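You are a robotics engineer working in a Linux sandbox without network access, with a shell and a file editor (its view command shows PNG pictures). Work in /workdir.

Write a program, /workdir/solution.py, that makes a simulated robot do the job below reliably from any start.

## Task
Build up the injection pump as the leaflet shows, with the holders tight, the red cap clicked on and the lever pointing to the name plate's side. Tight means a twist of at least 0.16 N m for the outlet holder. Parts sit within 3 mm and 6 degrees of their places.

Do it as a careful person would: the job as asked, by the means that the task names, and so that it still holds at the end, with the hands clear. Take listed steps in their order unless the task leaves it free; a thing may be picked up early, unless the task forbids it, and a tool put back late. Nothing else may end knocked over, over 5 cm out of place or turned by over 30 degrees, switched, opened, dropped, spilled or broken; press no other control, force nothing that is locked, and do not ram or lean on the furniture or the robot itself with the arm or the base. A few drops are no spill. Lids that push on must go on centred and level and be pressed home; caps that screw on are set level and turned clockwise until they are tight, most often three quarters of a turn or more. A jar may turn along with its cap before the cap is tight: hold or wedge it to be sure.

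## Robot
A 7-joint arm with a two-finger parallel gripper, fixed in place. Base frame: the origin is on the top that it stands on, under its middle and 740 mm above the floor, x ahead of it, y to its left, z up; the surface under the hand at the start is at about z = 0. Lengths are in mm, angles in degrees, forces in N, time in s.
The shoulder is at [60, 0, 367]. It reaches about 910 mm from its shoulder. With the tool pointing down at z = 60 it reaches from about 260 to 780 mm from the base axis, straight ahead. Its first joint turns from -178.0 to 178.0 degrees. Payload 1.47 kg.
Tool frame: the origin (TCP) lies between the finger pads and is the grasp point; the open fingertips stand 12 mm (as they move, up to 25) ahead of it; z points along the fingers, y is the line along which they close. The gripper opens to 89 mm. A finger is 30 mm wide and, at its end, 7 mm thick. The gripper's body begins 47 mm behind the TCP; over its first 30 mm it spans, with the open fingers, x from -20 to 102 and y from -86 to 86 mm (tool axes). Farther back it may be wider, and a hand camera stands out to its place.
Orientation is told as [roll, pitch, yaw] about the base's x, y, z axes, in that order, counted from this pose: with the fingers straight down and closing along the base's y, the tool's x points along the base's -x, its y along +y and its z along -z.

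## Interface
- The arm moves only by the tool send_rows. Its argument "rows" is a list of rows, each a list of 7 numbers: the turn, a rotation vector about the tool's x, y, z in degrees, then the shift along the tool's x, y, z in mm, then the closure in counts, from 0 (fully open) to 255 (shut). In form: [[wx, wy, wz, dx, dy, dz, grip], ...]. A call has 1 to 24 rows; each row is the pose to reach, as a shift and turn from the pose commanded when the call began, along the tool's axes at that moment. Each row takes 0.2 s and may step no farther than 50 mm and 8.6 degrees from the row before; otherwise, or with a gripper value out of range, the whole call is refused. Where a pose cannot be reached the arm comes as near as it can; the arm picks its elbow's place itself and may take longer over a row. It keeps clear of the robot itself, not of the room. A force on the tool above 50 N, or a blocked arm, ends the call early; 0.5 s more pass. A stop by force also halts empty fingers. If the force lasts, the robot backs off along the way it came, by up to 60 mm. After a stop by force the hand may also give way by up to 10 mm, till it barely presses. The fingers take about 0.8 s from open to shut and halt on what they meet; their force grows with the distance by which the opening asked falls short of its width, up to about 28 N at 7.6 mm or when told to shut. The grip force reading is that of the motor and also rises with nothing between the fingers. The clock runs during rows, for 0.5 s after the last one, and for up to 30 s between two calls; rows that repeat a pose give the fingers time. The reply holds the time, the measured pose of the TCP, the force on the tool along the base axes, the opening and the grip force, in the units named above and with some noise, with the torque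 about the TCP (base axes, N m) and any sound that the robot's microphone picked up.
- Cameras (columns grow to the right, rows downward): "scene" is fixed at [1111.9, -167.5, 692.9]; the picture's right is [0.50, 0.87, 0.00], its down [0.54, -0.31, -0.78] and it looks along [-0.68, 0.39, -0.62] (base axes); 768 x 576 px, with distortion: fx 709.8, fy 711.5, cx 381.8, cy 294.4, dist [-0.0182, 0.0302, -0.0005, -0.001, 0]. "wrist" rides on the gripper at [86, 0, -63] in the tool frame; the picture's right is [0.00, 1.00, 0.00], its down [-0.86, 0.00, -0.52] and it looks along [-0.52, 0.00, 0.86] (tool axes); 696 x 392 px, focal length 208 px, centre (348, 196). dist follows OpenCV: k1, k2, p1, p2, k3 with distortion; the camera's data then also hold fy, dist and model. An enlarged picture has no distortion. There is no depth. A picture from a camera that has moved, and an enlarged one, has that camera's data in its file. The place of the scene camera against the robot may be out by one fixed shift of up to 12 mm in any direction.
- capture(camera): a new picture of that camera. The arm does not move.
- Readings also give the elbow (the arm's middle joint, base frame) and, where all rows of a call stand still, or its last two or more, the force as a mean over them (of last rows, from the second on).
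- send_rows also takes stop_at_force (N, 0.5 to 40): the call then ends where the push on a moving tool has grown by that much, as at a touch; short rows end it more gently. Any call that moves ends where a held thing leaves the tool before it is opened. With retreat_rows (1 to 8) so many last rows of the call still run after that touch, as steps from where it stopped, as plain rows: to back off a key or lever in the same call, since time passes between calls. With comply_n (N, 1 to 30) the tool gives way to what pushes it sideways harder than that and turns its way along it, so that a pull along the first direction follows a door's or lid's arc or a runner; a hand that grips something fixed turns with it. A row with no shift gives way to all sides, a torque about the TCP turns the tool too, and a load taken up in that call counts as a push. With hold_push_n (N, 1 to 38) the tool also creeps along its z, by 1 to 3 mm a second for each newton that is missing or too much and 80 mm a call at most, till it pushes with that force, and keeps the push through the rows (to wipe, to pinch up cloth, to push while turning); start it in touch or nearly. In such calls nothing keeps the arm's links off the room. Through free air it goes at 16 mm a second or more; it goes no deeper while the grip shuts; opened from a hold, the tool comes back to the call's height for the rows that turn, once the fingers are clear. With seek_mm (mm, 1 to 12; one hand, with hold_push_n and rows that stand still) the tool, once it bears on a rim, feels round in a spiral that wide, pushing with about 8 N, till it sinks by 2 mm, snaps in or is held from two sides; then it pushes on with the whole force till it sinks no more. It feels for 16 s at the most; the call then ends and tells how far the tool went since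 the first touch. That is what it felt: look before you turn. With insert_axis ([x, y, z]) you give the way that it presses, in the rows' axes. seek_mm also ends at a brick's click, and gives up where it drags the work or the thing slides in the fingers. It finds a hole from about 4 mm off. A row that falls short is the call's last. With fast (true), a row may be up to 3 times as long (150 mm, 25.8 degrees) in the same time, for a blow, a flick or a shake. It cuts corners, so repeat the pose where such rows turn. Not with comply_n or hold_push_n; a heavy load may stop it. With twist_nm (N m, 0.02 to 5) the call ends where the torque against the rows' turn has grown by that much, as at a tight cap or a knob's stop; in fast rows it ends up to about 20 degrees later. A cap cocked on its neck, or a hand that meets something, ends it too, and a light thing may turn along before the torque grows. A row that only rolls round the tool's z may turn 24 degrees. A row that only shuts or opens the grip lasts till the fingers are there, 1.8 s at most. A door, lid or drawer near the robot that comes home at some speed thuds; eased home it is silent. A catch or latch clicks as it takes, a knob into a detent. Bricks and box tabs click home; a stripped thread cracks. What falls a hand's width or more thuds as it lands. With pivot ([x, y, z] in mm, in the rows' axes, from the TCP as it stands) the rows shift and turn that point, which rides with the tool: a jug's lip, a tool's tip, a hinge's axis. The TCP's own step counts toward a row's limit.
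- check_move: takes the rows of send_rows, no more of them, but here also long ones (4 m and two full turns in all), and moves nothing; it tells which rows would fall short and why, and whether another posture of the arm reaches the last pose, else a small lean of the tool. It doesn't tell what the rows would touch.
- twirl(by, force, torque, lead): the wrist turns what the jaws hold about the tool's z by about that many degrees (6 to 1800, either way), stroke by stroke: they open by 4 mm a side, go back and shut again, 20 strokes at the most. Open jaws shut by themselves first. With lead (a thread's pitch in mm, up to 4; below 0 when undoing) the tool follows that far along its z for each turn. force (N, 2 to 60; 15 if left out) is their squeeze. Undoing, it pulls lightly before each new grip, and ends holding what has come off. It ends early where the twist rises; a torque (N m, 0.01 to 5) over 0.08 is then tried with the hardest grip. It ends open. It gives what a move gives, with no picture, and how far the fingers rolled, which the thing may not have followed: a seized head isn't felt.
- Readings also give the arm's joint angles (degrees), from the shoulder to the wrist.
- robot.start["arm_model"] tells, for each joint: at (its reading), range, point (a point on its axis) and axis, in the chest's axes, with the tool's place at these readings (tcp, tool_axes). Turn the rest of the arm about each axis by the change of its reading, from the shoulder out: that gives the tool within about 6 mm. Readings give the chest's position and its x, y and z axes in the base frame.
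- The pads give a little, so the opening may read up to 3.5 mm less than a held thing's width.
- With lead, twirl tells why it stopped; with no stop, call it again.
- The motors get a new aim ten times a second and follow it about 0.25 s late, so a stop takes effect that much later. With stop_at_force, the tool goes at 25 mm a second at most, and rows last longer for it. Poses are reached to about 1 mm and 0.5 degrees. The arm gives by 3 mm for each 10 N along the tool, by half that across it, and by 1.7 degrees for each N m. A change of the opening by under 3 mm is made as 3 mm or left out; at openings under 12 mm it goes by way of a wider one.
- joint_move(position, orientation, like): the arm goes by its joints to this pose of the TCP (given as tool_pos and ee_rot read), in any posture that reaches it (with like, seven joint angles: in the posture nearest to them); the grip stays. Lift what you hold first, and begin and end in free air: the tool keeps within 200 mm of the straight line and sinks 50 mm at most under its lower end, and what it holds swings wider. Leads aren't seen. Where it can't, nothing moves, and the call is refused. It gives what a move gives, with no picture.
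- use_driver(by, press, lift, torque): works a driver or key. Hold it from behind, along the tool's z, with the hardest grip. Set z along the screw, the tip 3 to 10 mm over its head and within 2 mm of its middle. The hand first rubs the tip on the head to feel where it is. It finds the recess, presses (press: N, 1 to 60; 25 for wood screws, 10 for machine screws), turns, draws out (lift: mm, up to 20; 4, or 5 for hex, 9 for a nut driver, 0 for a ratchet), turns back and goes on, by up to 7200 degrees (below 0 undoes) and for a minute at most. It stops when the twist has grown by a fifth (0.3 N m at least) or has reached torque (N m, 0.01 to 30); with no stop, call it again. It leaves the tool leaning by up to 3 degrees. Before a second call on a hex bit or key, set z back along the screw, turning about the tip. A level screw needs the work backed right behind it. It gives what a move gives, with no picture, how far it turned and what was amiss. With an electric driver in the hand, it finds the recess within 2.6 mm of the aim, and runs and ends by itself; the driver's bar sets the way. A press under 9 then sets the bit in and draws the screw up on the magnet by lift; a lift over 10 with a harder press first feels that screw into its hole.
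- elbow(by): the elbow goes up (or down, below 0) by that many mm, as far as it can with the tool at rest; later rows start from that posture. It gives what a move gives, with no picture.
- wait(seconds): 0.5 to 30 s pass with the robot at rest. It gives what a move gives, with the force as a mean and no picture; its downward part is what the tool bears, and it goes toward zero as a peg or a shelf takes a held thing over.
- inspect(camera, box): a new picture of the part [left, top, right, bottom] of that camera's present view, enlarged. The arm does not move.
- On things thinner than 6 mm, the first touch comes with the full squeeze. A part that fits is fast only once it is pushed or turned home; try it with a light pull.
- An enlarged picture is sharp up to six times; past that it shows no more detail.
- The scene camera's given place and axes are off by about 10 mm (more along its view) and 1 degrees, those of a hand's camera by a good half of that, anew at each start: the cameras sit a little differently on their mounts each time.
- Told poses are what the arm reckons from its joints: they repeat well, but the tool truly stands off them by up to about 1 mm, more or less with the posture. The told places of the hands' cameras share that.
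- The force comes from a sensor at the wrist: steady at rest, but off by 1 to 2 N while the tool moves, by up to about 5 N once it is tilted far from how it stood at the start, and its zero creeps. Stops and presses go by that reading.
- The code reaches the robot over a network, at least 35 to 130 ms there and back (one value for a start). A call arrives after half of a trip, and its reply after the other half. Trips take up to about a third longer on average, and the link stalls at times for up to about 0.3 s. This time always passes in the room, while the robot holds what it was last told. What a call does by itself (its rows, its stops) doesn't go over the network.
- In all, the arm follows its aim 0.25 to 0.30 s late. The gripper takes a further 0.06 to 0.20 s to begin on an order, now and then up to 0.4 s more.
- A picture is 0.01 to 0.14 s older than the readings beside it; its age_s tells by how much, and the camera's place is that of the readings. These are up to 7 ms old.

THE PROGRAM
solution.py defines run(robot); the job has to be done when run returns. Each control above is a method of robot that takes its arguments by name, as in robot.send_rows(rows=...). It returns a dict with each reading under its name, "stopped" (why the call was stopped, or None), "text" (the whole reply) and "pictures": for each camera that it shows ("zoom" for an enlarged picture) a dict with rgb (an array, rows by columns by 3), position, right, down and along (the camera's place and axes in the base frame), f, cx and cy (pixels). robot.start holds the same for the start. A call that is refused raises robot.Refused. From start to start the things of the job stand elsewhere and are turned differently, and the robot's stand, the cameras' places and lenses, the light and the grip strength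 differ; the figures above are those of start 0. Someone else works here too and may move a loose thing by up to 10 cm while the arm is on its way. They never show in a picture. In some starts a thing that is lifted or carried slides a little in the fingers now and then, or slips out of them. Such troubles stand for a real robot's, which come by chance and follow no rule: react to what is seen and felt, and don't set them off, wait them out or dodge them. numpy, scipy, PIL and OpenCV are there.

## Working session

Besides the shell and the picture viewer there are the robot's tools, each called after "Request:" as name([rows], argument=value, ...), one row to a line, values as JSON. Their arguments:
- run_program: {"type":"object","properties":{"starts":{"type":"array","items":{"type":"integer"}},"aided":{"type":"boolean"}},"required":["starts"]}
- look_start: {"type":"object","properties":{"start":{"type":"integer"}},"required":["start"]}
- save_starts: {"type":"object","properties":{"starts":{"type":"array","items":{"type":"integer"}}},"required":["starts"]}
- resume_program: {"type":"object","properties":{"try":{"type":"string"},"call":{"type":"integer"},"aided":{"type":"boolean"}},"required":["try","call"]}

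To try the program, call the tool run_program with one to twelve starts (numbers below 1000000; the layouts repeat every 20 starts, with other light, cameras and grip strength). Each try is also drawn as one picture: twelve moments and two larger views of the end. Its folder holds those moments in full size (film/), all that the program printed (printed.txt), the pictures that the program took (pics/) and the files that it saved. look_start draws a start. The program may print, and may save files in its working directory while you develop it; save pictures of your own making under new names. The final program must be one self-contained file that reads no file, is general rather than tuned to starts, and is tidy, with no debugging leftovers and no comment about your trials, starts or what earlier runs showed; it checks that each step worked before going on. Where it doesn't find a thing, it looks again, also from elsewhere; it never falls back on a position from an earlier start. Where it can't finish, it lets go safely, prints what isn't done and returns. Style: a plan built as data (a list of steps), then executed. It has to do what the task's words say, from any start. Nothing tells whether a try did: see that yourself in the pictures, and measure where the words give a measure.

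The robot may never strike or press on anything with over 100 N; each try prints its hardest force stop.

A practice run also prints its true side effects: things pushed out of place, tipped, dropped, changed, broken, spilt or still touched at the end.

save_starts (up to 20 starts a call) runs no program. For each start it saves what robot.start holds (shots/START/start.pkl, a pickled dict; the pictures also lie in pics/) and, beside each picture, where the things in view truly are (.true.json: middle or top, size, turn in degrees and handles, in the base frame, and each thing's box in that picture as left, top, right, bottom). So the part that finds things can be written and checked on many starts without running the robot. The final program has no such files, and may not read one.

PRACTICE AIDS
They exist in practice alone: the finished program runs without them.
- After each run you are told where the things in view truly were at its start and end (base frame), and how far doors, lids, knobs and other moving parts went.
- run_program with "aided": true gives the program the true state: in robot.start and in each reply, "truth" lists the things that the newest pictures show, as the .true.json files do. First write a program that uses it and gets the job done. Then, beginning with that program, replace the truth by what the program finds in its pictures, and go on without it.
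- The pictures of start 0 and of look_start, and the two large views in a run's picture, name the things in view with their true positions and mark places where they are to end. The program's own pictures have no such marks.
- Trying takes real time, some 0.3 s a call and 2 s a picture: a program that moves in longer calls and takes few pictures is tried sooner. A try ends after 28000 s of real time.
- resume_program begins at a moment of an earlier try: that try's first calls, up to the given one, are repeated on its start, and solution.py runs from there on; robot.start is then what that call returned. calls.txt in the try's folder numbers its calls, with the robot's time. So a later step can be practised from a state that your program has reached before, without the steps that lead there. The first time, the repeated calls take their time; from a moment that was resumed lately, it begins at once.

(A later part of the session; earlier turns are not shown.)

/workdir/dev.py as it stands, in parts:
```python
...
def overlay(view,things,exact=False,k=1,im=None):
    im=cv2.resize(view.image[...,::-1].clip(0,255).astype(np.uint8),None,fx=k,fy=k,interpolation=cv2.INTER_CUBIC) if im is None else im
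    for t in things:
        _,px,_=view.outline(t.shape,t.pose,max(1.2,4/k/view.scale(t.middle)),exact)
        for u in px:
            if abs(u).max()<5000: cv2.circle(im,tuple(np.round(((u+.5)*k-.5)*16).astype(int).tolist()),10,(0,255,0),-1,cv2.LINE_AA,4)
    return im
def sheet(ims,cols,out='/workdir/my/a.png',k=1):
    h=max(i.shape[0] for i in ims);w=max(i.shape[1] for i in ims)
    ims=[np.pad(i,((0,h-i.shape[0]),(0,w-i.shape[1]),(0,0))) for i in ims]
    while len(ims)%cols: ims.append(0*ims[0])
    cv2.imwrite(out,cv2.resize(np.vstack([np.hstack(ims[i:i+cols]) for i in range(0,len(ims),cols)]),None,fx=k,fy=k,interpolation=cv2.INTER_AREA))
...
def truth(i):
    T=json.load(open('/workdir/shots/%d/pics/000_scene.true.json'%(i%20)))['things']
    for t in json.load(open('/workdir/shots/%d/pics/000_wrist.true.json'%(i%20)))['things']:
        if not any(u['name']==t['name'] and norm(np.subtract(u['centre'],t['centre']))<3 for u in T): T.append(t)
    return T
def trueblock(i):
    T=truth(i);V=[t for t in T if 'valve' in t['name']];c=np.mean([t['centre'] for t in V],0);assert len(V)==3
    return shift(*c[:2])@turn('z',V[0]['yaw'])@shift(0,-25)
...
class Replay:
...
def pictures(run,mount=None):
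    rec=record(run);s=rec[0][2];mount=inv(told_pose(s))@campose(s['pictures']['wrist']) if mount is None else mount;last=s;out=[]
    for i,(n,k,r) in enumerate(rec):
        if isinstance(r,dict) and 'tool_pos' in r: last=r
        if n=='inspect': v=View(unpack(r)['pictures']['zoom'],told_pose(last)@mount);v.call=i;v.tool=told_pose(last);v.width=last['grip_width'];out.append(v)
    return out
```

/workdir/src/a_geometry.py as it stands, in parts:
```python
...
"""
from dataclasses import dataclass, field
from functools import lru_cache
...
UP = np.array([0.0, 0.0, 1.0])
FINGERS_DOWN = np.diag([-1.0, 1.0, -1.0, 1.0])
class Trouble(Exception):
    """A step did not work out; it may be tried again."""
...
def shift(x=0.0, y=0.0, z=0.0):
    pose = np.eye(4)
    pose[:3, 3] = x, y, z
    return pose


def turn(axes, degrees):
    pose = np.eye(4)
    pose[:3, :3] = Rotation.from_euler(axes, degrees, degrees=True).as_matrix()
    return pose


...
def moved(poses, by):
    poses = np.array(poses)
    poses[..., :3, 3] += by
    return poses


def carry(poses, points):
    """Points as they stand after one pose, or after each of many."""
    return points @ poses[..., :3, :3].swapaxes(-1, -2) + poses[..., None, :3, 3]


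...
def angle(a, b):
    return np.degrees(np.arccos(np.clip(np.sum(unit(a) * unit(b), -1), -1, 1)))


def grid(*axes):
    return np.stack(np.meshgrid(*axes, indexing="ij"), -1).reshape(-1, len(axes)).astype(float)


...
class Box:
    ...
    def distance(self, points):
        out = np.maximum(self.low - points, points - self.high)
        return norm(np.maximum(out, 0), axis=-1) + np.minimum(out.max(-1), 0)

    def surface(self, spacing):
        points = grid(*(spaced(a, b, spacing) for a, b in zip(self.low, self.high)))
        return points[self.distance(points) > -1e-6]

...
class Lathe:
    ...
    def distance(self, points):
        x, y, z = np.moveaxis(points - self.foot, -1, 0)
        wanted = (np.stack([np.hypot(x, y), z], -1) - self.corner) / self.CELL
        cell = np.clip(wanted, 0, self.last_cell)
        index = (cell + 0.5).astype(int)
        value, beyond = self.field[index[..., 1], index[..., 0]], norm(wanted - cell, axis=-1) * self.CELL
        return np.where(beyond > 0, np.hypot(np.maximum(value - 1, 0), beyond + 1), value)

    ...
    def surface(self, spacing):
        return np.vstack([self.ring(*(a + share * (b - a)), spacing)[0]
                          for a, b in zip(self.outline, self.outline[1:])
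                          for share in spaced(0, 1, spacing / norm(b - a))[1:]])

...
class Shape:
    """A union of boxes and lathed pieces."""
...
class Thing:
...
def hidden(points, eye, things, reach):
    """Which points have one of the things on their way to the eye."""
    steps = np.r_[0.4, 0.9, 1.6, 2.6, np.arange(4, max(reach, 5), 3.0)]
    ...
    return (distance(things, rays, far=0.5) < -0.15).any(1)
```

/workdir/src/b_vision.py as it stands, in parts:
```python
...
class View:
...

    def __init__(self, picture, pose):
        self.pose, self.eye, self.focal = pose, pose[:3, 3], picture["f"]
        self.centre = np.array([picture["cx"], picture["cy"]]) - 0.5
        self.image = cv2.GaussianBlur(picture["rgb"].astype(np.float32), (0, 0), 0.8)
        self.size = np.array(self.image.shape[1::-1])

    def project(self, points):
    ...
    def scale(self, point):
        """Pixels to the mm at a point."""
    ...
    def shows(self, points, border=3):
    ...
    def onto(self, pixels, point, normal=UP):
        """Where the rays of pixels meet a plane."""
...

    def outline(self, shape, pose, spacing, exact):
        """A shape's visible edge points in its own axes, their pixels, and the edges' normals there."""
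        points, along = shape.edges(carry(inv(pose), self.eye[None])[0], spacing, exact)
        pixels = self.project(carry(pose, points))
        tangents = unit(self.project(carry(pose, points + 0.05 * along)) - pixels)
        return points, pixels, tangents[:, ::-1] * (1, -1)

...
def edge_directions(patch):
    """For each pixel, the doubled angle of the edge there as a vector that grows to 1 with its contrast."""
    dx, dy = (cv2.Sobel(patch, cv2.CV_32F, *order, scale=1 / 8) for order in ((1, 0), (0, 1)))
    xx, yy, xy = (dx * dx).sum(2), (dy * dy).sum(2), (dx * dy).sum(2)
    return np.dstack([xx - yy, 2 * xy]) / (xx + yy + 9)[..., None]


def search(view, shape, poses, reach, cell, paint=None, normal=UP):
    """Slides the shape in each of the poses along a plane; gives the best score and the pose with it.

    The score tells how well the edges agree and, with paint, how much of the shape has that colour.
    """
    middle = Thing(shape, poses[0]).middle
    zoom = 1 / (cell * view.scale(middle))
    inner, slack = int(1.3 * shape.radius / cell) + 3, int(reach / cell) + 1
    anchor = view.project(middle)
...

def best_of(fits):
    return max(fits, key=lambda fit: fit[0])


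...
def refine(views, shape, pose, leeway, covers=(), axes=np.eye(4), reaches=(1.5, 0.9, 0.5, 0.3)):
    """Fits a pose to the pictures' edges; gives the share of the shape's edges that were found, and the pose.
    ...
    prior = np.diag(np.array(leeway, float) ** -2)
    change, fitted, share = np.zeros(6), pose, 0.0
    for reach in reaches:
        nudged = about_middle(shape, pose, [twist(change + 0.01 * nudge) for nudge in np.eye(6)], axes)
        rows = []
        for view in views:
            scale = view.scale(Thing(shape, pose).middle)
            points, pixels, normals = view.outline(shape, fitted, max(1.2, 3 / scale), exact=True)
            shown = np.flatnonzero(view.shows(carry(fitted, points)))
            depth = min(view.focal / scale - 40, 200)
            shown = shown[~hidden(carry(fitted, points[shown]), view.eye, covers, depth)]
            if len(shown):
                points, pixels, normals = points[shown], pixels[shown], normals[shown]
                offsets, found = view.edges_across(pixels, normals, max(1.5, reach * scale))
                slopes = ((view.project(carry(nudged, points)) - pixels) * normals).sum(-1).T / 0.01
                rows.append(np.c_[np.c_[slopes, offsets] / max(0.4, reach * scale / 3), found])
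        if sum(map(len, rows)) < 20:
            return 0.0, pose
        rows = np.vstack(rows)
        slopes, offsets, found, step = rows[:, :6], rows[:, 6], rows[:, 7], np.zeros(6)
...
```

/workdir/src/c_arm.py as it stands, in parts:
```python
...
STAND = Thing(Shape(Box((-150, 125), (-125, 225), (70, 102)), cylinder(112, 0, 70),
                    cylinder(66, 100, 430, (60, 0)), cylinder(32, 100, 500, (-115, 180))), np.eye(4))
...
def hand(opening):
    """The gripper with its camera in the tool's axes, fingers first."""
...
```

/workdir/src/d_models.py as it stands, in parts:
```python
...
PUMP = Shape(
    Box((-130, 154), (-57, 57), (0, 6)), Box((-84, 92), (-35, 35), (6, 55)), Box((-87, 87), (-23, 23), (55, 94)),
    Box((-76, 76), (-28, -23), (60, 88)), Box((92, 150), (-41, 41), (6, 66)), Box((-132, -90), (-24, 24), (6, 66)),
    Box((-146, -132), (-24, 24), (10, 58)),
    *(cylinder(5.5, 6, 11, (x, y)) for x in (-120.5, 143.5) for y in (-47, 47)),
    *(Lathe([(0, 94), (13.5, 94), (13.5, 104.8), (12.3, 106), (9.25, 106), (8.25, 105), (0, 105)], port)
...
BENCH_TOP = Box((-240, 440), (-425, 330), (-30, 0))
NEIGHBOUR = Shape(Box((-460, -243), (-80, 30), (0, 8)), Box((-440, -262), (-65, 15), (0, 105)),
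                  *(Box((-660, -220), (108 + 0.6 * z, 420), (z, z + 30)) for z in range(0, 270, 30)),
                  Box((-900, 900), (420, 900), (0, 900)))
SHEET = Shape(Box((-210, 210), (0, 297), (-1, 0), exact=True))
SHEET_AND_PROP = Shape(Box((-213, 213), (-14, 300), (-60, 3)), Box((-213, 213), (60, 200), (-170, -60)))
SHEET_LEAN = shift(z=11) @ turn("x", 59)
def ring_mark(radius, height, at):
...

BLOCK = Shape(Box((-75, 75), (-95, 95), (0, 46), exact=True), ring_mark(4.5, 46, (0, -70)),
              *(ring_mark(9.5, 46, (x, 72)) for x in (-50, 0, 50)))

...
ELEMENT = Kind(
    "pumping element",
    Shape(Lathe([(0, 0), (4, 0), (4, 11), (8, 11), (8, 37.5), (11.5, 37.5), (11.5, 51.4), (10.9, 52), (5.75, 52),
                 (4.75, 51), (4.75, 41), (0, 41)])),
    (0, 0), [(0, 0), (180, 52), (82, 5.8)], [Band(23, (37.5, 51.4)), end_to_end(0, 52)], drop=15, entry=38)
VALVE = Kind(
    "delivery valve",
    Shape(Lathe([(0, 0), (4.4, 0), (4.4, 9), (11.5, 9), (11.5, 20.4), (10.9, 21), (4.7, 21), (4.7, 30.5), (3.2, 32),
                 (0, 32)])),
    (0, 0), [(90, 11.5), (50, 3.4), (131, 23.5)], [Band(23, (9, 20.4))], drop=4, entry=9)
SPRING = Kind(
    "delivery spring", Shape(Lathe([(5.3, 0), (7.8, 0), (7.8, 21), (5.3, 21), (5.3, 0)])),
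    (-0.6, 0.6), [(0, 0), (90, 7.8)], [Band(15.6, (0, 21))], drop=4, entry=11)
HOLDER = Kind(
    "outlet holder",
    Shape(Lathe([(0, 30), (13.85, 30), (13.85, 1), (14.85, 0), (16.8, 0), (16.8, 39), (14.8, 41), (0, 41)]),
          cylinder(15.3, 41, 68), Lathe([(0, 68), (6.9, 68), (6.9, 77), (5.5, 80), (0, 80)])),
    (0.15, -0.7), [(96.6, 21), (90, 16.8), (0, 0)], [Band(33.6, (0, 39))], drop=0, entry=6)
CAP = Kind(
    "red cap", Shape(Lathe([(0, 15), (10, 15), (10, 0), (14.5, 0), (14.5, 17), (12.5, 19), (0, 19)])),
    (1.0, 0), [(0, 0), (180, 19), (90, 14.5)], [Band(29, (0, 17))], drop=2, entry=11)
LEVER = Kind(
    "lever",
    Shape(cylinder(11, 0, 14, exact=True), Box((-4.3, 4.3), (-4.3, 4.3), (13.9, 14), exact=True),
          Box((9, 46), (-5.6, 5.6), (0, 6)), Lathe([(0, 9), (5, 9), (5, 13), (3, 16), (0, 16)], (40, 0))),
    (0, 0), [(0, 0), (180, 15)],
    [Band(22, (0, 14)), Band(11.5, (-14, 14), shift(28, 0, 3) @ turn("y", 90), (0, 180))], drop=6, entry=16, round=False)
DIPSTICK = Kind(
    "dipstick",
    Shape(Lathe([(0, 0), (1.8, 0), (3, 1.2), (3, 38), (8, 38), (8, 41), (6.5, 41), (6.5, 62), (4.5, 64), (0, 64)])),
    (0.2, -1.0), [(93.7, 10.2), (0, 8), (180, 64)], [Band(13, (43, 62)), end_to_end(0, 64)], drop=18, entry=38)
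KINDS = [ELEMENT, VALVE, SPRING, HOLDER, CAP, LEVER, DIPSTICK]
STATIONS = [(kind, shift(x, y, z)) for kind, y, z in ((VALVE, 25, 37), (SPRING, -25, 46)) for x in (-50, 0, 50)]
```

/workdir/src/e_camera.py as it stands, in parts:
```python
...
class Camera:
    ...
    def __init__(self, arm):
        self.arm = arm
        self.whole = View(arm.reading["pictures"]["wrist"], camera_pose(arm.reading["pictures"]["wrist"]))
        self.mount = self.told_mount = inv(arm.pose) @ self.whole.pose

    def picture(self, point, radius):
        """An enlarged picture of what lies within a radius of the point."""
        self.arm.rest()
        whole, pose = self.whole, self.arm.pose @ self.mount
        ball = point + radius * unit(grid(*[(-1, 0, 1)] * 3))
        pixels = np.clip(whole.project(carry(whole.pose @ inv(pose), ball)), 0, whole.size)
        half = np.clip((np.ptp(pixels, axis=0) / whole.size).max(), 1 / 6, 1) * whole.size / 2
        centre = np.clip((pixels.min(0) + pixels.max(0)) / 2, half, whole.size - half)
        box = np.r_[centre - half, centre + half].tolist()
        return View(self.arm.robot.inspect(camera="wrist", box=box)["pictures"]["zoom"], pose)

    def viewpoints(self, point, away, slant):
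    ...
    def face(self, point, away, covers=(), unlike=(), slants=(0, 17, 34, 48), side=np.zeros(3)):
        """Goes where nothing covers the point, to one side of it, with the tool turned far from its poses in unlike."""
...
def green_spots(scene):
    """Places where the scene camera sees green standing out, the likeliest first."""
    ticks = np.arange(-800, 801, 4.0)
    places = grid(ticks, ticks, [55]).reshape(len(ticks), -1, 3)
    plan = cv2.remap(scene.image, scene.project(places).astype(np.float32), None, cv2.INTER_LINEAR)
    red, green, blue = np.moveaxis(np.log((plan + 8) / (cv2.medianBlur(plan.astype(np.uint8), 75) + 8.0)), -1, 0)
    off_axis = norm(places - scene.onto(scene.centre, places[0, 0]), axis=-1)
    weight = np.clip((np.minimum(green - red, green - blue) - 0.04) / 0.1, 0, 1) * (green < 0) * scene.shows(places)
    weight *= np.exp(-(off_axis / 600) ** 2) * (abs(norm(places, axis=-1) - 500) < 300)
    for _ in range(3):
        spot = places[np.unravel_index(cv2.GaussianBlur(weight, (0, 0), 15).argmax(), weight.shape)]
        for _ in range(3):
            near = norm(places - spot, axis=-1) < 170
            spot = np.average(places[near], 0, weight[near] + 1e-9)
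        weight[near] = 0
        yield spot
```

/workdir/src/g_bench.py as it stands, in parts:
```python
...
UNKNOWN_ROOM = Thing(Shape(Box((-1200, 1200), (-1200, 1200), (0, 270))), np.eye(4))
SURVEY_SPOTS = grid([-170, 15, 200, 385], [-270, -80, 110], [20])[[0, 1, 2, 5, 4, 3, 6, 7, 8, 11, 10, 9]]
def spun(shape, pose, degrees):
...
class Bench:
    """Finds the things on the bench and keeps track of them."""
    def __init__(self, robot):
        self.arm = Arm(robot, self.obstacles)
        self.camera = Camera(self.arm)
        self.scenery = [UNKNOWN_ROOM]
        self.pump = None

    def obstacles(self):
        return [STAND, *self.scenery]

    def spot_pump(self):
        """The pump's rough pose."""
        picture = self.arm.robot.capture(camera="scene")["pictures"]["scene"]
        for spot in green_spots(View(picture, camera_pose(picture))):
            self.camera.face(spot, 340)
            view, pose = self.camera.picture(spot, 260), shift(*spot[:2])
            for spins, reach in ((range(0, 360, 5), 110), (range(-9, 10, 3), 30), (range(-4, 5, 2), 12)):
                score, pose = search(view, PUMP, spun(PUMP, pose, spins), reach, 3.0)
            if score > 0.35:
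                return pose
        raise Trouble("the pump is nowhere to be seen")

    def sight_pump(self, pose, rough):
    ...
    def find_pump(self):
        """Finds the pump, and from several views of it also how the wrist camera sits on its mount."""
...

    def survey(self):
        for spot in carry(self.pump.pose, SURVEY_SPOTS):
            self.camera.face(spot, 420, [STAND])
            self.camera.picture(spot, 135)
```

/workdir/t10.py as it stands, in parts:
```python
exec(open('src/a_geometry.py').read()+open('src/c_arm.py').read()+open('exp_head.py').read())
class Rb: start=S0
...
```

View /workdir/my/a.png

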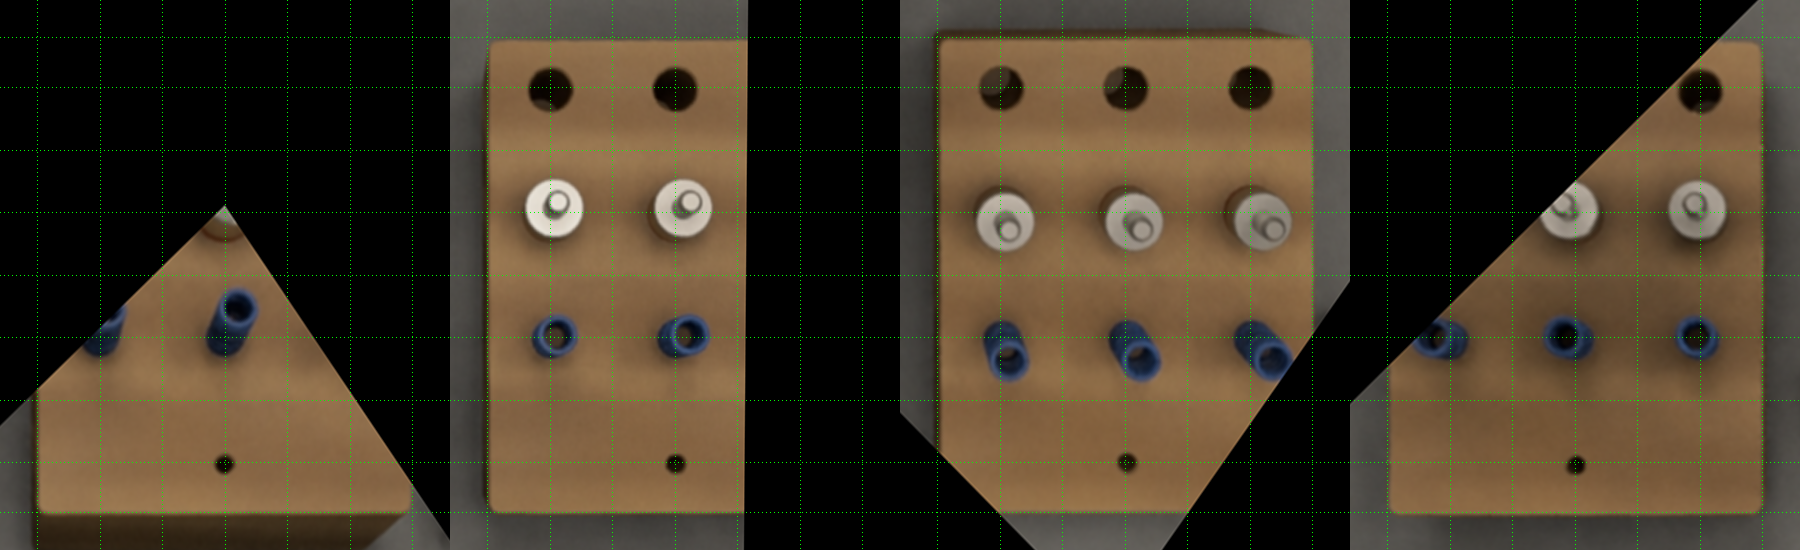

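```bash
cd /workdir; python - <<'E'
s=open('src/d_models.py').read()
s=s.replace("ring_mark(4.5, 46, (0, -70))","ring_mark(4, 46, (0, -75))").replace("ring_mark(9.5, 46, (x, 72)) for x in (-50, 0, 50)))","ring_mark(9, 46, (x, 75)) for x in (-50, 0, 50)))\nWOOD = (0.25, -0.33)")
s=s.replace("(-0.6, 0.6)","(-0.35, 0.4)").replace("(0.15, -0.7)","(0.1, -0.42)").replace("(1.0, 0)","(0.7, 0)").replace("(0.2, -1.0)","(0.2, -0.9)")
open('src/d_models.py','w').write(s)

s=open('src/b_vision.py').read()
s=s.replace('''    def __init__(self, picture, pose):''','''    def __init__(self, picture, pose, gains=1.0):''').replace('''cv2.GaussianBlur(picture["rgb"].astype(np.float32), (0, 0), 0.8)''','''cv2.GaussianBlur((picture["rgb"] * gains).astype(np.float32), (0, 0), 0.8)''')
s=s.replace('''    def outline(self, shape''','''    def colours(self, points, image=None):
        """What the picture, or another image of its size, holds at a table of points."""
        image = self.image if image is None else image
        return cv2.remap(image, self.project(points).astype(np.float32), None, cv2.INTER_LINEAR)

    def sees(self, points, covers):
        """Which of the points lie in the picture with nothing in front of them."""
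        shown = self.shows(points)
        if shown.any():
            depth = min(norm(points[shown] - self.eye, axis=1).min() - 40, 200)
            shown[shown] = ~hidden(points[shown], self.eye, covers, depth)
        return shown

    def silhouettes(self, things):
        mask = np.zeros(self.image.shape[:2], np.float32)
        for thing in things:
            for piece in thing.shape.pieces:
                points = carry(thing.pose, piece.surface(max(4, norm(piece.high - piece.low) / 12)))
                points = points[(points - self.eye) @ self.pose[:3, 2] > 25]
                if len(points):
                    cv2.fillConvexPoly(mask, cv2.convexHull(np.round(self.project(points)).astype(np.int32)), 1)
        return mask

    def patch(self, point, cell, half, tint):
        """Maps of the edges and of a tint round a point, in cells of so many mm; and their zoom."""
        zoom = 1 / (cell * self.scale(point))
        warp, size = np.c_[zoom * np.eye(2), half - zoom * self.project(point)], (2 * half + 1,) * 2
        image = cv2.warpAffine(cv2.GaussianBlur(self.image, (0, 0), 0.6 / zoom), warp, size,
                               borderMode=cv2.BORDER_REPLICATE)
        maps = np.dstack([edge_directions(image), likeness(image, tint) if tint else np.zeros(size)])
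        inside = cv2.warpAffine(np.ones(self.image.shape[:2], np.float32), warp, size)
        return (maps * inside[..., None]).astype(np.float32), zoom

    def outline(self, shape''')
a=s.index('def search(');b=s.index('def best_of')
s=s[:a]+'''def doubled(normals):
    return np.c_[normals[:, 0] ** 2 - normals[:, 1] ** 2, 2 * normals.prod(1), np.zeros(len(normals))]


def likeness(image, tint):
    """How near each pixel comes to a tint, from 0 to 1."""
    logs = np.log(image + 4)
    return np.exp(-(norm(logs[..., ::2] - logs[..., 1:2] - tint, axis=-1) / (0.14 + 0.42 * norm(tint))) ** 2)


def search(view, shape, poses, reach, cell, tint=None, normal=UP):
    """Slides the shape in each of the poses along a plane; gives the best score and the pose with it.

    The score tells how well the edges agree and, with a tint, how much of the shape has that colour.
    """
    middle = Thing(shape, poses[0]).middle
    inner, slack = int(1.3 * shape.radius / cell) + 3, int(reach / cell) + 1
    maps, zoom = view.patch(middle, cell, inner + slack, tint)
    anchor, best = view.project(middle), (-1, poses[0])
    for pose in poses:
        _, pixels, normals = view.outline(shape, pose, 2 * cell, exact=False)
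        body = view.project(carry(pose, shape.surface())) if tint else anchor[None]
        template = np.zeros((2 * inner + 1, 2 * inner + 1, 3), np.float32)
        for at, weights in ((pixels, doubled(normals)), (body, np.tile([0, 0, 0.5], (len(body), 1)))):
            column, row = np.clip(np.round(zoom * (at - anchor)).astype(int) + inner, 0, 2 * inner).T
            np.add.at(template, (row, column), weights / len(at))
        _, score, _, place = cv2.minMaxLoc(cv2.matchTemplate(maps, template, cv2.TM_CCORR))
        if score > best[0]:
            spot = Thing(shape, pose).middle
            found = view.onto(view.project(spot) + (np.array(place) - slack) / zoom, spot, normal)
            best = score, moved(pose, found - spot)
    return best


@dataclass
class Evidence:
    """What a picture says about a part that is thought to be there."""
    shown: float = 0.0    # the share of its edges that can be seen
    length: float = 0.0   # their length
    edges: float = 0.0    # how well the picture's edges follow them, up to 1
    colour: float = 0.0   # how much of it has its colour, up to 1


def evidence(view, part, covers, cell=0.7):
    points, pixels, normals = view.outline(part.shape, part.pose, 1.5, exact=False)
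    body = carry(part.pose, part.shape.surface(4.0))
    shown, body = view.sees(carry(part.pose, points), covers), body[view.sees(body, covers)]
    if shown.sum() < 10 or not len(body):
        return Evidence()
    half = int(1.4 * part.shape.radius / cell)
    maps, zoom = view.patch(part.middle, cell, half, part.kind.tint)
    on_edges, on_body = (cv2.remap(maps, (zoom * (at[None] - view.project(part.middle)) + half).astype(np.float32),
                                   None, cv2.INTER_LINEAR)[0] for at in (pixels[shown], view.project(body)))
    return Evidence(shown.mean(), 1.5 * shown.sum(), (on_edges * doubled(normals[shown])).sum(1).mean(),
                    on_body[:, 2].mean())


'''+s[b:]
s=s.replace('''            shown = np.flatnonzero(view.shows(carry(fitted, points)))
            depth = min(view.focal / scale - 40, 200)
            shown = shown[~hidden(carry(fitted, points[shown]), view.eye, covers, depth)]
            if len(shown):''','''            shown = view.sees(carry(fitted, points), covers)
            if shown.any():''')
open('src/b_vision.py','w').write(s)

s=open('src/e_camera.py').read()
s=s.replace('''        self.mount = self.told_mount = inv(arm.pose) @ self.whole.pose
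''','''        self.mount = self.told_mount = inv(arm.pose) @ self.whole.pose
        self.gains = np.ones(3)
''').replace('''["pictures"]["zoom"], pose)
''','''["pictures"]["zoom"], pose, self.gains)

    def balance(self, points):
        """Takes out the colour cast, given a table of points that are mostly on something grey."""
        view = self.picture(points.mean((0, 1)), 120)
        grey = np.median(view.colours(points)[view.shows(points)], 0) / self.gains
        self.gains = grey.mean() / grey
''').replace("cv2.remap(scene.image, scene.project(places).astype(np.float32), None, cv2.INTER_LINEAR)","scene.colours(places)")
open('src/e_camera.py','w').write(s)

s=open('src/g_bench.py').read()
s=s.replace('''        self.scenery = [UNKNOWN_ROOM]
        self.pump = None

    def obstacles(self):
        return [STAND, *self.scenery]
''','''        self.scenery = [UNKNOWN_ROOM]
        self.pump = self.block = None
        self.loose, self.fitted = [], []

    def obstacles(self, but=None):
        things = [STAND, *self.scenery, self.pump, self.block, *self.loose, *self.fitted]
        return [thing for thing in things if thing and thing is not but]

    def covers(self, but=None):
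        """What may stand in front of a thing in a picture."""
        fingers = Thing(Shape(*hand(self.arm.width).pieces[:10]), self.arm.pose)
        load = [replace(self.arm.held, pose=self.arm.pose @ self.arm.held.pose)] if self.arm.held else []
        return [thing for thing in self.obstacles(but) + [fingers] + load if thing is not UNKNOWN_ROOM]

    def at(self, *place):
        """A point given in the pump's axes."""
        return self.pump.pose[:3] @ (*place, 1)
''')
a=s.index('    def survey(self)')
s=s[:a]+'''    def find_leaflet(self):
        for away in (520, 450, 600):
            pose = self.pump.pose @ shift(30, 135) @ SHEET_LEAN
            middle = Thing(SHEET, pose).middle
            self.camera.face(middle, away, slants=(38, 25), side=-self.pump.pose[:3, 1])
            view = self.camera.picture(middle, 0.63 * away)
            for spins, reach in ((range(-20, 21, 2), 120), (range(-3, 4), 20)):
                score, pose = search(view, SHEET, spun(SHEET, pose, spins), reach, 4.0)
            print("leaflet %.2f" % score)
            if score > 0.55:
                return Thing(SHEET_AND_PROP, pose)
        raise Trouble("the leaflet is nowhere to be seen")

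    def find_block(self):
        """Finds the block and the valves and springs that still stand on it."""
        for x, y in ((300, -25), (300, -170), (330, 110), (120, -200)):
            pose = self.pump.pose @ shift(x, y)
            self.camera.face(pose[:3, 3], 420, [STAND])
            view = self.camera.picture(pose[:3, 3], 230)
            for spins, reach in ((range(0, 360, 4), 140), ((-3, -1.5, 0, 1.5, 3, 177, 178.5, 180, 181.5, 183), 15)):
                score, pose = search(view, BLOCK, spun(BLOCK, pose, spins), reach, 2.0, WOOD)
            view = self.camera.picture(Thing(BLOCK, pose).middle, 125)
            share, pose = refine([view], BLOCK, pose, (4, 4, 0.1, 0.05, 0.05, 2), reaches=(4, 2.5, 1.5, 1))
            print("block %.2f %.2f" % (score, share))
            if score > 0.7 and share > 0.5:
                self.block = Thing(BLOCK, pose)
                stock = [Thing(kind.shape, pose @ place, kind) for kind, place in STATIONS]
                self.loose += [part for part in stock if evidence(view, part, self.covers()).edges > 0.3]
                return
        raise Trouble("the parts block is nowhere to be seen")

    def guesses(self, view, pixel, kind):
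        """The poses in which a part of this kind, at rest on the bench, best explains the picture round a pixel."""
        for tilt, height in kind.rests:
            pose = shift(z=height) @ turn("y", tilt)
            middle = Thing(kind.shape, pose).middle
            pose = moved(pose, view.onto(pixel, middle) - middle)
            turns = not (kind.round and tilt % 180 == 0)
            for spins, reach, cell in ((range(0, 360, 15), kind.shape.radius, 1.5), (range(-9, 10, 3), 4, 0.8)):
                poses = spun(kind.shape, pose, spins if turns else [0])
                score, pose = search(view, kind.shape, poses, reach, cell, kind.tint)
                if score < 0.5:
                    break
            else:
                yield pose

    def identify(self, view, point):
        """The part that best explains what shows at a point, if there is one."""
        best, best_weight, covers = None, 0, self.covers()
        near = view.colours((point + grid(np.arange(-20, 21), np.arange(-20, 21), [0]))[None])
        for kind in KINDS:
            if (likeness(near, kind.tint) > 0.5).mean() < 0.02:
                continue
            for guess in self.guesses(view, view.project(point), kind):
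                _, pose = refine([view], kind.shape, guess, (2, 2, 0.3, 0.5, 0.5, 4), covers, reaches=(2, 1.5, 1))
                part = Thing(kind.shape, pose, kind)
                seen = evidence(view, part, covers)
                clear = distance(covers, carry(pose, kind.shape.surface())).min() > -3
                weight = (seen.edges - 0.4) * seen.length * seen.colour
                LOG.append((point, part, seen, clear, weight))
                if clear and seen.shown > 0.5 and seen.colour > 0.3 and weight > best_weight:
                    best, best_weight = part, weight
        return best

    def scan(self, view, spot, radius):
        """Brings the list of loose parts up to date from a picture of the bench round a spot."""
        for part in [part for part in self.loose if norm((part.middle - spot)[:2]) < radius]:
            covers = self.covers(but=part)
            _, pose = refine([view], part.shape, part.pose, (1, 1, 0.5, 0.5, 0.5, 2), covers, reaches=(2, 1.5, 1))
            seen = evidence(view, replace(part, pose=pose), covers)
            if seen.shown > 0.6 and seen.edges < 0.25:
                self.loose.remove(part)
        ticks = np.arange(-radius, radius, 0.8)
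        places = (spot * (1, 1, 0) + grid(ticks, ticks, [10])).reshape(len(ticks), -1, 3)
        unexplained = norm(edge_directions(view.colours(places)), axis=-1) > 0.55
        below = carry(inv(self.pump.pose), view.onto(view.project(places), np.zeros(3)))
        unexplained &= (BENCH_TOP.distance(below - 15 * UP) < -4) & view.shows(places, border=6)
        explained = self.covers()
        for _ in range(12):
            unexplained &= cv2.dilate(view.colours(places, view.silhouettes(explained)), np.ones((11, 11))) == 0
            _, amount, _, (column, row) = cv2.minMaxLoc(cv2.GaussianBlur(unexplained.astype(np.float32), (0, 0), 10))
            if amount < 0.05:
                break
            part = self.identify(view, places[row, column])
            explained = [part] if part else []
            self.loose += explained
            unexplained &= norm(places - places[row, column], axis=-1) > 16

    def look_around(self, spot, away=420, radius=135):
        self.camera.face(spot, away, [STAND])
        self.scan(self.camera.picture(spot, radius), spot, radius)

    def survey(self):
        """Forgets the loose things and finds them anew."""
        scenery, self.scenery = self.scenery, self.scenery + [UNKNOWN_ROOM]
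        self.loose, self.block = [], None
        try:
            self.find_block()
            for spot in carry(self.pump.pose, SURVEY_SPOTS):
                self.look_around(spot)
        finally:
            self.scenery = scenery

    def explore(self):
        self.find_pump()
        self.camera.balance(carry(self.pump.pose, grid(range(-100, 150, 5), range(-170, -65, 5), [0]))[None])
        self.scenery = [self.find_leaflet(), Thing(NEIGHBOUR, self.pump.pose)]
        self.survey()


LOG = []
'''
open('src/g_bench.py','w').write(s)
s=open('src/a_geometry.py').read().replace("import dataclass, field","import dataclass, field, replace");open('src/a_geometry.py','w').write(s)
E
cat >> dev.py <<'E'
NAMES={'pumping element':ELEMENT,'delivery valve':VALVE,'delivery spring':SPRING,'outlet holder':HOLDER,'breather cap':CAP,'speed lever':LEVER,'dipstick':DIPSTICK}
def setpose(b,v): b.arm.reading=dict(b.arm.reading,tool_pos=v.tool[:3,3],ee_rot=Rotation.from_matrix((v.tool@FINGERS_DOWN)[:3,:3]).as_euler('xyz',degrees=True),grip_width=v.width)
def compare(parts,i):
    T=[t for t in truth(i) if t['name'] in NAMES];out=[];left=list(parts);worst=0
    for t in T:
        c=[p for p in left if p.kind is NAMES[t['name']] and norm(p.middle-t['centre'])<8]
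        if c: left.remove(c[0]);worst=max(worst,norm(c[0].middle-t['centre']))
        else: out.append('MISS %s %s'%(t['name'],t['centre']))
    return out+['EXTRA %s %s tilt %.0f'%(p.kind.name,p.middle.round(),angle(p.pose[:3,2],UP)) for p in left]+['worst %.1f'%worst]
E
cat > t20.py <<'E'
from dev import *
for run in sorted(glob.glob('runs/01[45]_*%s/calib.pkl'%(sys.argv[1] if len(sys.argv)>1 else ''))):
    run=run.split('/')[1];i=int(run.split('start')[1]);m,P=pickle.load(open('runs/%s/calib.pkl'%run,'rb'));VV=pictures(run,m);V=VV[-13:-1]
    b=Bench(Replay(run));b.pump=Thing(PUMP,P);B=trueblock(i);b.block=Thing(BLOCK,B);b.loose=[Thing(k.shape,B@p,k) for k,p in STATIONS]
    pose=P@shift(30,135)@SHEET_LEAN
    for spins, reach in ((range(-20, 21, 2), 120), (range(-3, 4), 20)): sc,pose=search(VV[-1],SHEET,spun(SHEET,pose,spins),reach,4.)
    b.scenery=[Thing(SHEET_AND_PROP,pose),Thing(NEIGHBOUR,P)]
    pts=carry(P,grid(range(-100,150,5),range(-170,-65,5),[0]))[None];w=np.median(V[4].colours(pts)[V[4].shows(pts)],0);t=time.time();LOG.clear()
    for v,spot in zip(V,carry(P,SURVEY_SPOTS)):
        v.image=(v.image*w.mean()/w).astype(np.float32);setpose(b,v);b.scan(v,spot,135)
    print(run,'%.2f'%sc,compare(b.loose,i),'%.0fs'%(time.time()-t),len({id(l[0]) for l in LOG}))
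    print('   ',' '.join('%s %.2f/%.2f'%(l[1].kind.name[-4:],l[2].edges,l[2].colour) for l in LOG if l[1] in b.loose))
    if len(sys.argv)>1:
        for pt,p,s,c,w in LOG:
            if s.edges>.3: print(pt.round(),p.kind.name,p.middle.round(),'tilt %.0f sh %.2f len %.0f e %.2f c %.2f'%(angle(p.pose[:3,2],UP),s.shown,s.length,s.edges,s.colour),c,'%.0f'%w,'*'*(p in b.loose))
E
python t20.py
```

```text
< truncated: earlier output is in /tmp/bash_jobs.1000/4203d4c4577e/stdout >
4', 'EXTRA pumping element [496. 175.  26.] tilt 0', 'EXTRA outlet holder [420. 105.  16.] tilt 97', 'EXTRA outlet holder [420. 105.  16.] tilt 97', 'EXTRA dipstick [412. 136.  40.] tilt 0', 'EXTRA outlet holder [478.  47.  17.] tilt 90', 'EXTRA outlet holder [478.  47.  17.] tilt 90', 'EXTRA outlet holder [478.  47.  17.] tilt 90', 'EXTRA outlet holder [420. 105.  16.] tilt 96', 'EXTRA outlet holder [478.  47.  17.] tilt 90', 'EXTRA outlet holder [420. 105.  16.] tilt 97', 'EXTRA outlet holder [420. 105.  16.] tilt 96', 'EXTRA outlet holder [478.  47.  17.] tilt 90', 'EXTRA outlet holder [478.  47.  17.] tilt 90', 'EXTRA red cap [620.  95.   9.] tilt 0', 'EXTRA outlet holder [478.  47.  17.] tilt 90', 'EXTRA outlet holder [478.  47.  17.] tilt 90', 'EXTRA red cap [620.  95.   9.] tilt 0', 'EXTRA outlet holder [478.  47.  17.] tilt 90', 'EXTRA red cap [620.  96.   9.] tilt 0', 'EXTRA red cap [620.  96.   9.] tilt 0', 'EXTRA pumping element [567. 245.  26.] tilt 0', 'EXTRA outlet holder [458. 356.  17.] tilt 90', 'EXTRA pumping element [808. 289.  26.] tilt 0', 'EXTRA pumping element [807. 290.  26.] tilt 0', 'EXTRA pumping element [808. 290.  26.] tilt 0', 'EXTRA pumping element [808. 290.  26.] tilt 0', 'worst 2.4'] 92s 87
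    ment 0.48/0.97 ment 0.48/0.97 ment 0.48/0.97 ment 0.49/0.97 ment 0.48/0.96 lder 0.45/0.83 ment 0.46/0.89 lder 0.60/0.89 ever 0.72/0.94 ment 0.77/0.86 tick 0.56/0.32 tick 0.60/0.30 ment 0.77/0.86 lder 0.60/0.81 lder 0.60/0.81 tick 0.47/0.49 lder 0.49/0.83 lder 0.50/0.75 lder 0.50/0.75 lder 0.51/0.76 lder 0.46/0.82 lder 0.51/0.76 lder 0.45/0.80 lder 0.45/0.79 lder 0.51/0.75  cap 0.94/0.88 ment 0.70/0.84 lder 0.47/0.81  cap 0.94/0.81 lder 0.48/0.81 lder 0.47/0.81  cap 0.94/0.81 lder 0.48/0.81  cap 0.95/0.81  cap 0.95/0.81 ment 0.50/0.93 lder 0.56/0.83 ment 0.83/0.73 ment 0.83/0.74 ment 0.78/0.86 ment 0.73/0.85 ment 0.73/0.85
015_start22 0.64 ['EXTRA lever [337. 209.   8.] tilt 0', 'EXTRA lever [336. 209.   8.] tilt 0', 'EXTRA pumping element [266. 275.  26.] tilt 0', 'EXTRA lever [337. 209.   8.] tilt 0', 'EXTRA lever [337. 209.   8.] tilt 0', 'EXTRA pumping element [265. 275.  26.] tilt 0', 'EXTRA pumping element [265. 377.  26.] tilt 0', 'EXTRA pumping element [442. 434.  26.] tilt 0', 'EXTRA outlet holder [448. 131.  16.] tilt 96', 'EXTRA outlet holder [448. 131.  16.] tilt 96', 'EXTRA outlet holder [448. 131.  16.] tilt 96', 'EXTRA outlet holder [448. 131.  16.] tilt 96', 'EXTRA red cap [552. 229.   9.] tilt 0', 'EXTRA red cap [552. 229.   9.] tilt 0', 'EXTRA outlet holder [448. 132.  16.] tilt 96', 'EXTRA outlet holder [507. 141.  16.] tilt 97', 'EXTRA outlet holder [448. 132.  16.] tilt 96', 'EXTRA pumping element [348. 177.  26.] tilt 0', 'EXTRA outlet holder [448. 132.  16.] tilt 96', 'EXTRA outlet holder [507. 141.  16.] tilt 97', 'EXTRA outlet holder [724. 114.  16.] tilt 96', 'EXTRA outlet holder [724. 114.  16.] tilt 96', 'EXTRA outlet holder [507. 141.  16.] tilt 96', 'EXTRA red cap [551. 228.   9.] tilt 0', 'EXTRA lever [517. 272.   7.] tilt 180', 'EXTRA outlet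 holder [507. 140.  16.] tilt 96', 'EXTRA red cap [554. 227.  10.] tilt 180', 'EXTRA lever [517. 273.   7.] tilt 180', 'EXTRA outlet holder [507. 140.  16.] tilt 96', 'EXTRA red cap [551. 228.  10.] tilt 0', 'EXTRA pumping element [641. 544.   9.] tilt 82', 'EXTRA pumping element [626. 517.   9.] tilt 82', 'EXTRA pumping element [440. 432.  26.] tilt 0', 'EXTRA pumping element [641. 544.   9.] tilt 82', 'EXTRA delivery valve [652. 569.  12.] tilt 90', 'EXTRA delivery valve [664. 514.  11.] tilt 90', 'EXTRA pumping element [637. 414.  26.] tilt 0', 'EXTRA outlet holder [725. 114.  16.] tilt 97', 'EXTRA outlet holder [725. 114.  16.] tilt 97', 'EXTRA outlet holder [725. 114.  16.] tilt 97', 'EXTRA outlet holder [725. 114.  16.] tilt 97', 'EXTRA outlet holder [725. 114.  16.] tilt 97', 'EXTRA outlet holder [725. 114.  16.] tilt 97', 'EXTRA outlet holder [725. 114.  16.] tilt 97', 'EXTRA outlet holder [725. 114.  16.] tilt 97', 'worst 2.2']
Still running in the background as job /tmp/bash_jobs.1000/4203d4c4577e (pid 3222).
```

```bash
cd /workdir; kill -- -$(cat /tmp/bash_jobs.1000/4203d4c4577e/pid); cat > t21.py <<'E'
from dev import *
ims=[]
for run,k in (('014_start5',4),('014_start5',6),('015_start22',4),('015_start47',7)):
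    i=int(run.split('start')[1]);m,P=pickle.load(open('runs/%s/calib.pkl'%run,'rb'));VV=pictures(run,m);V=VV[-13:-1]
    b=Bench(Replay(run));b.pump=Thing(PUMP,P);B=trueblock(i);b.block=Thing(BLOCK,B);b.loose=[Thing(k.shape,B@p,k) for k,p in STATIONS]
    v=V[k];spot=carry(P,SURVEY_SPOTS)[k];setpose(b,v);radius=135
    ticks = np.arange(-radius, radius, 0.8)
    places = (spot * (1, 1, 0) + grid(ticks, ticks, [10])).reshape(len(ticks), -1, 3)
    plan=v.colours(places);e=norm(edge_directions(plan),axis=-1);mask=cv2.dilate(v.colours(places, v.silhouettes(b.covers())), np.ones((11, 11)))>0
    im=plan[...,::-1].clip(0,255).astype(np.uint8).copy();ims.append(im);o=np.dstack([mask*90,(e>.55)*255,(e>.3)*200]).astype(np.uint8);ims.append(o)
sheet(ims,4,k=1.2)
E
python t21.py
```

```text
(no output)
```

View /workdir/my/a.png

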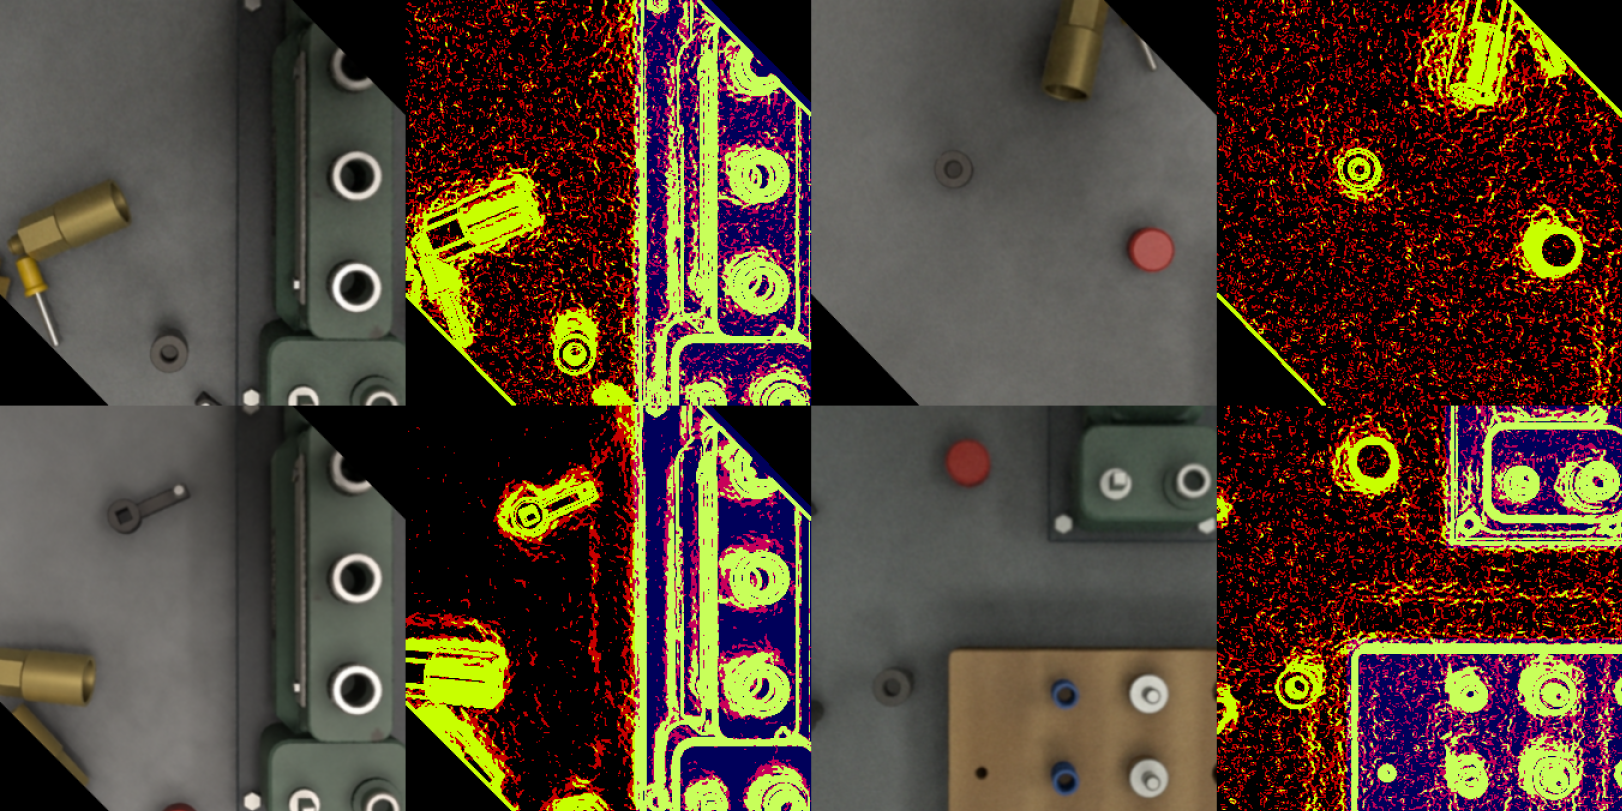

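```bash
cd /workdir; python - <<'E'
s=open('src/b_vision.py').read()
s=s.replace('''    return np.dstack([xx - yy, 2 * xy]) / (xx + yy + 9)[..., None]''','''    grain = np.percentile((xx + yy)[::3, ::3], 30)
    return np.dstack([xx - yy, 2 * xy]) / (xx + yy + 6 + 6 * min(grain, 3))[..., None]''')
open('src/b_vision.py','w').write(s)
s=open('src/g_bench.py').read()
s=s.replace('''        unexplained = norm(edge_directions(view.colours(places)), axis=-1) > 0.55
''','''        plan = view.colours(places)
        unexplained = norm(edge_directions(plan - cv2.GaussianBlur(plan, (0, 0), 3)), axis=-1) > 0.6
''').replace("view.shows(places, border=6)","view.shows(places, border=14)")
s=s.replace("clear = distance(covers, carry(pose, kind.shape.surface())).min() > -3","gaps = distance(covers, carry(pose, kind.shape.surface()))\n                clear = gaps.min() > -3 and np.mean(gaps < 1) < 0.15")
open('src/g_bench.py','w').write(s)
E
timeout 500 python t20.py | cut -c1-420
```

```text
014_start0 0.66 ['MISS dipstick [751.0, 393.0, 8.0]', 'EXTRA lever [124. 147.   7.] tilt 180', 'EXTRA dipstick [739. 413.  32.] tilt 180', 'EXTRA delivery valve [764. 386.  11.] tilt 90', 'worst 1.4'] 24s 25
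    ever 0.67/0.95 lder 0.81/0.85 ever 0.41/0.95  cap 0.93/0.89 ment 0.77/0.90 lder 0.51/0.88 ment 0.70/0.89 lder 0.61/0.89 tick 0.53/0.66 alve 0.40/0.95 ment 0.72/0.88
014_start23 0.83 ['MISS dipstick [273.0, -552.0, 8.0]', 'EXTRA delivery valve [ -47. -119.   11.] tilt 90', 'EXTRA lever [117. -96.   7.] tilt 180', 'EXTRA delivery valve [ 279. -556.   11.] tilt 90', 'worst 1.3'] 23s 23
    lder 0.60/0.88 alve 0.41/1.00  cap 0.96/0.91 ever 0.42/0.98 lder 0.64/0.92 ever 0.73/0.96 ment 0.57/0.87 lder 0.53/0.91 alve 0.44/0.94 ment 0.72/0.85 ment 0.82/0.84
014_start5 0.69 ['EXTRA pumping element [511. 344.   9.] tilt 82', 'worst 2.4'] 19s 16
    ment 0.44/0.88 lder 0.57/0.89 ment 0.75/0.86 ever 0.70/0.94 tick 0.54/0.32 lder 0.46/0.83  cap 0.92/0.88 ment 0.68/0.83 lder 0.61/0.90 ment 0.82/0.73
015_start22 0.91 ['worst 2.2'] 17s 15
    ever 0.70/0.93 ment 0.77/0.85 lder 0.66/0.91  cap 0.95/0.86 lder 0.66/0.88 lder 0.52/0.86 ment 0.75/0.83 ment 0.73/0.84 tick 0.46/0.40
015_start41 0.94 ['EXTRA lever [123. 158.   7.] tilt 180', 'EXTRA pumping element [123. 184.   9.] tilt 82', 'worst 2.0'] 29s 29
    lder 0.49/0.84 ever 0.47/0.94 ment 0.43/0.95  cap 0.94/0.87 lder 0.48/0.88 ment 0.80/0.91 lder 0.59/0.90 ment 0.79/0.90 tick 0.60/0.38 ment 0.74/0.89 ever 0.55/0.97
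015_start44 0.91 ['MISS dipstick [747.0, 237.0, 8.0]', 'EXTRA lever [123. 126.   7.] tilt 180', 'EXTRA pumping element [159. -88.   9.] tilt 83', 'EXTRA pumping element [107. 200.   9.] tilt 82', 'worst 1.3'] 25s 26
    lder 0.48/0.88 ever 0.41/0.94 ment 0.42/0.94 ment 0.49/0.96 lder 0.45/0.83 lder 0.48/0.84 ment 0.80/0.88  cap 0.95/0.80 ment 0.78/0.89 ever 0.68/0.96 ment 0.42/0.92
015_start46 0.94 ['MISS dipstick [563.0, -91.0, 8.0]', 'EXTRA pumping element [ 100. -126.    9.] tilt 82', 'EXTRA dipstick [580. -70.  32.] tilt 180', 'worst 1.9'] 29s 31
    ment 0.42/0.97 ever 0.71/0.97  cap 0.96/0.81 ment 0.80/0.91 lder 0.49/0.82 lder 0.49/0.87 lder 0.48/0.86 ment 0.69/0.95 tick 0.41/0.68 ment 0.74/0.94
015_start47 0.92 ['EXTRA pumping element [266. 277.  26.] tilt 0', 'worst 2.7'] 14s 12
    lder 0.60/0.90 ment 0.43/0.93 lder 0.40/0.91 tick 0.40/0.39  cap 0.91/0.88 lder 0.55/0.91 ever 0.66/0.95 ment 0.72/0.91 ment 0.68/0.91 ment 0.74/0.91
015_start48 0.91 ['EXTRA lever [121. 163.   7.] tilt 180', 'EXTRA lever [122.  92.   7.] tilt 180', 'EXTRA pumping element [ 159. -139.    9.] tilt 82', 'EXTRA lever [122.  26.   7.] tilt 180', 'EXTRA pumping element [121. 194.   9.] tilt 82', 'worst 2.6'] 22s 26
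    ever 0.52/0.95 ever 0.50/0.95 ment 0.41/0.96 ever 0.42/0.95 lder 0.50/0.85 ment 0.54/0.96 lder 0.55/0.91  cap 0.95/0.83 lder 0.51/0.87 ever 0.70/0.98 tick 0.74/0.65 ment 0.64/0.92 ment 0.75/0.92 ment 0.81/0.93
```

```bash
cd /workdir; cat > t21.py <<'E'
from dev import *
ims=[]
for run,k in (('015_start48',0),('015_start48',1),('015_start46',0),('015_start46',1),('014_start23',0),('014_start23',1)):
    i=int(run.split('start')[1]);m,P=pickle.load(open('runs/%s/calib.pkl'%run,'rb'));VV=pictures(run,m);v=VV[-13:-1][k];v.image=255*(v.image/255)**.6
    ims.append(overlay(v,[Thing(Shape(STAND.shape.pieces[0]),np.eye(4)),Thing(Shape(*NEIGHBOUR.pieces[:2]),P)]));print(v.eye)
sheet(ims,3,k=.85)
E
python t21.py
```

```text
[172.3    3.59 440.93]
[171.66 193.14 440.16]
[246.14 -45.22 421.75]
[257.9   88.41 440.28]
[  55.49 -169.24  440.02]
[ 245.6  -170.04  439.94]
```

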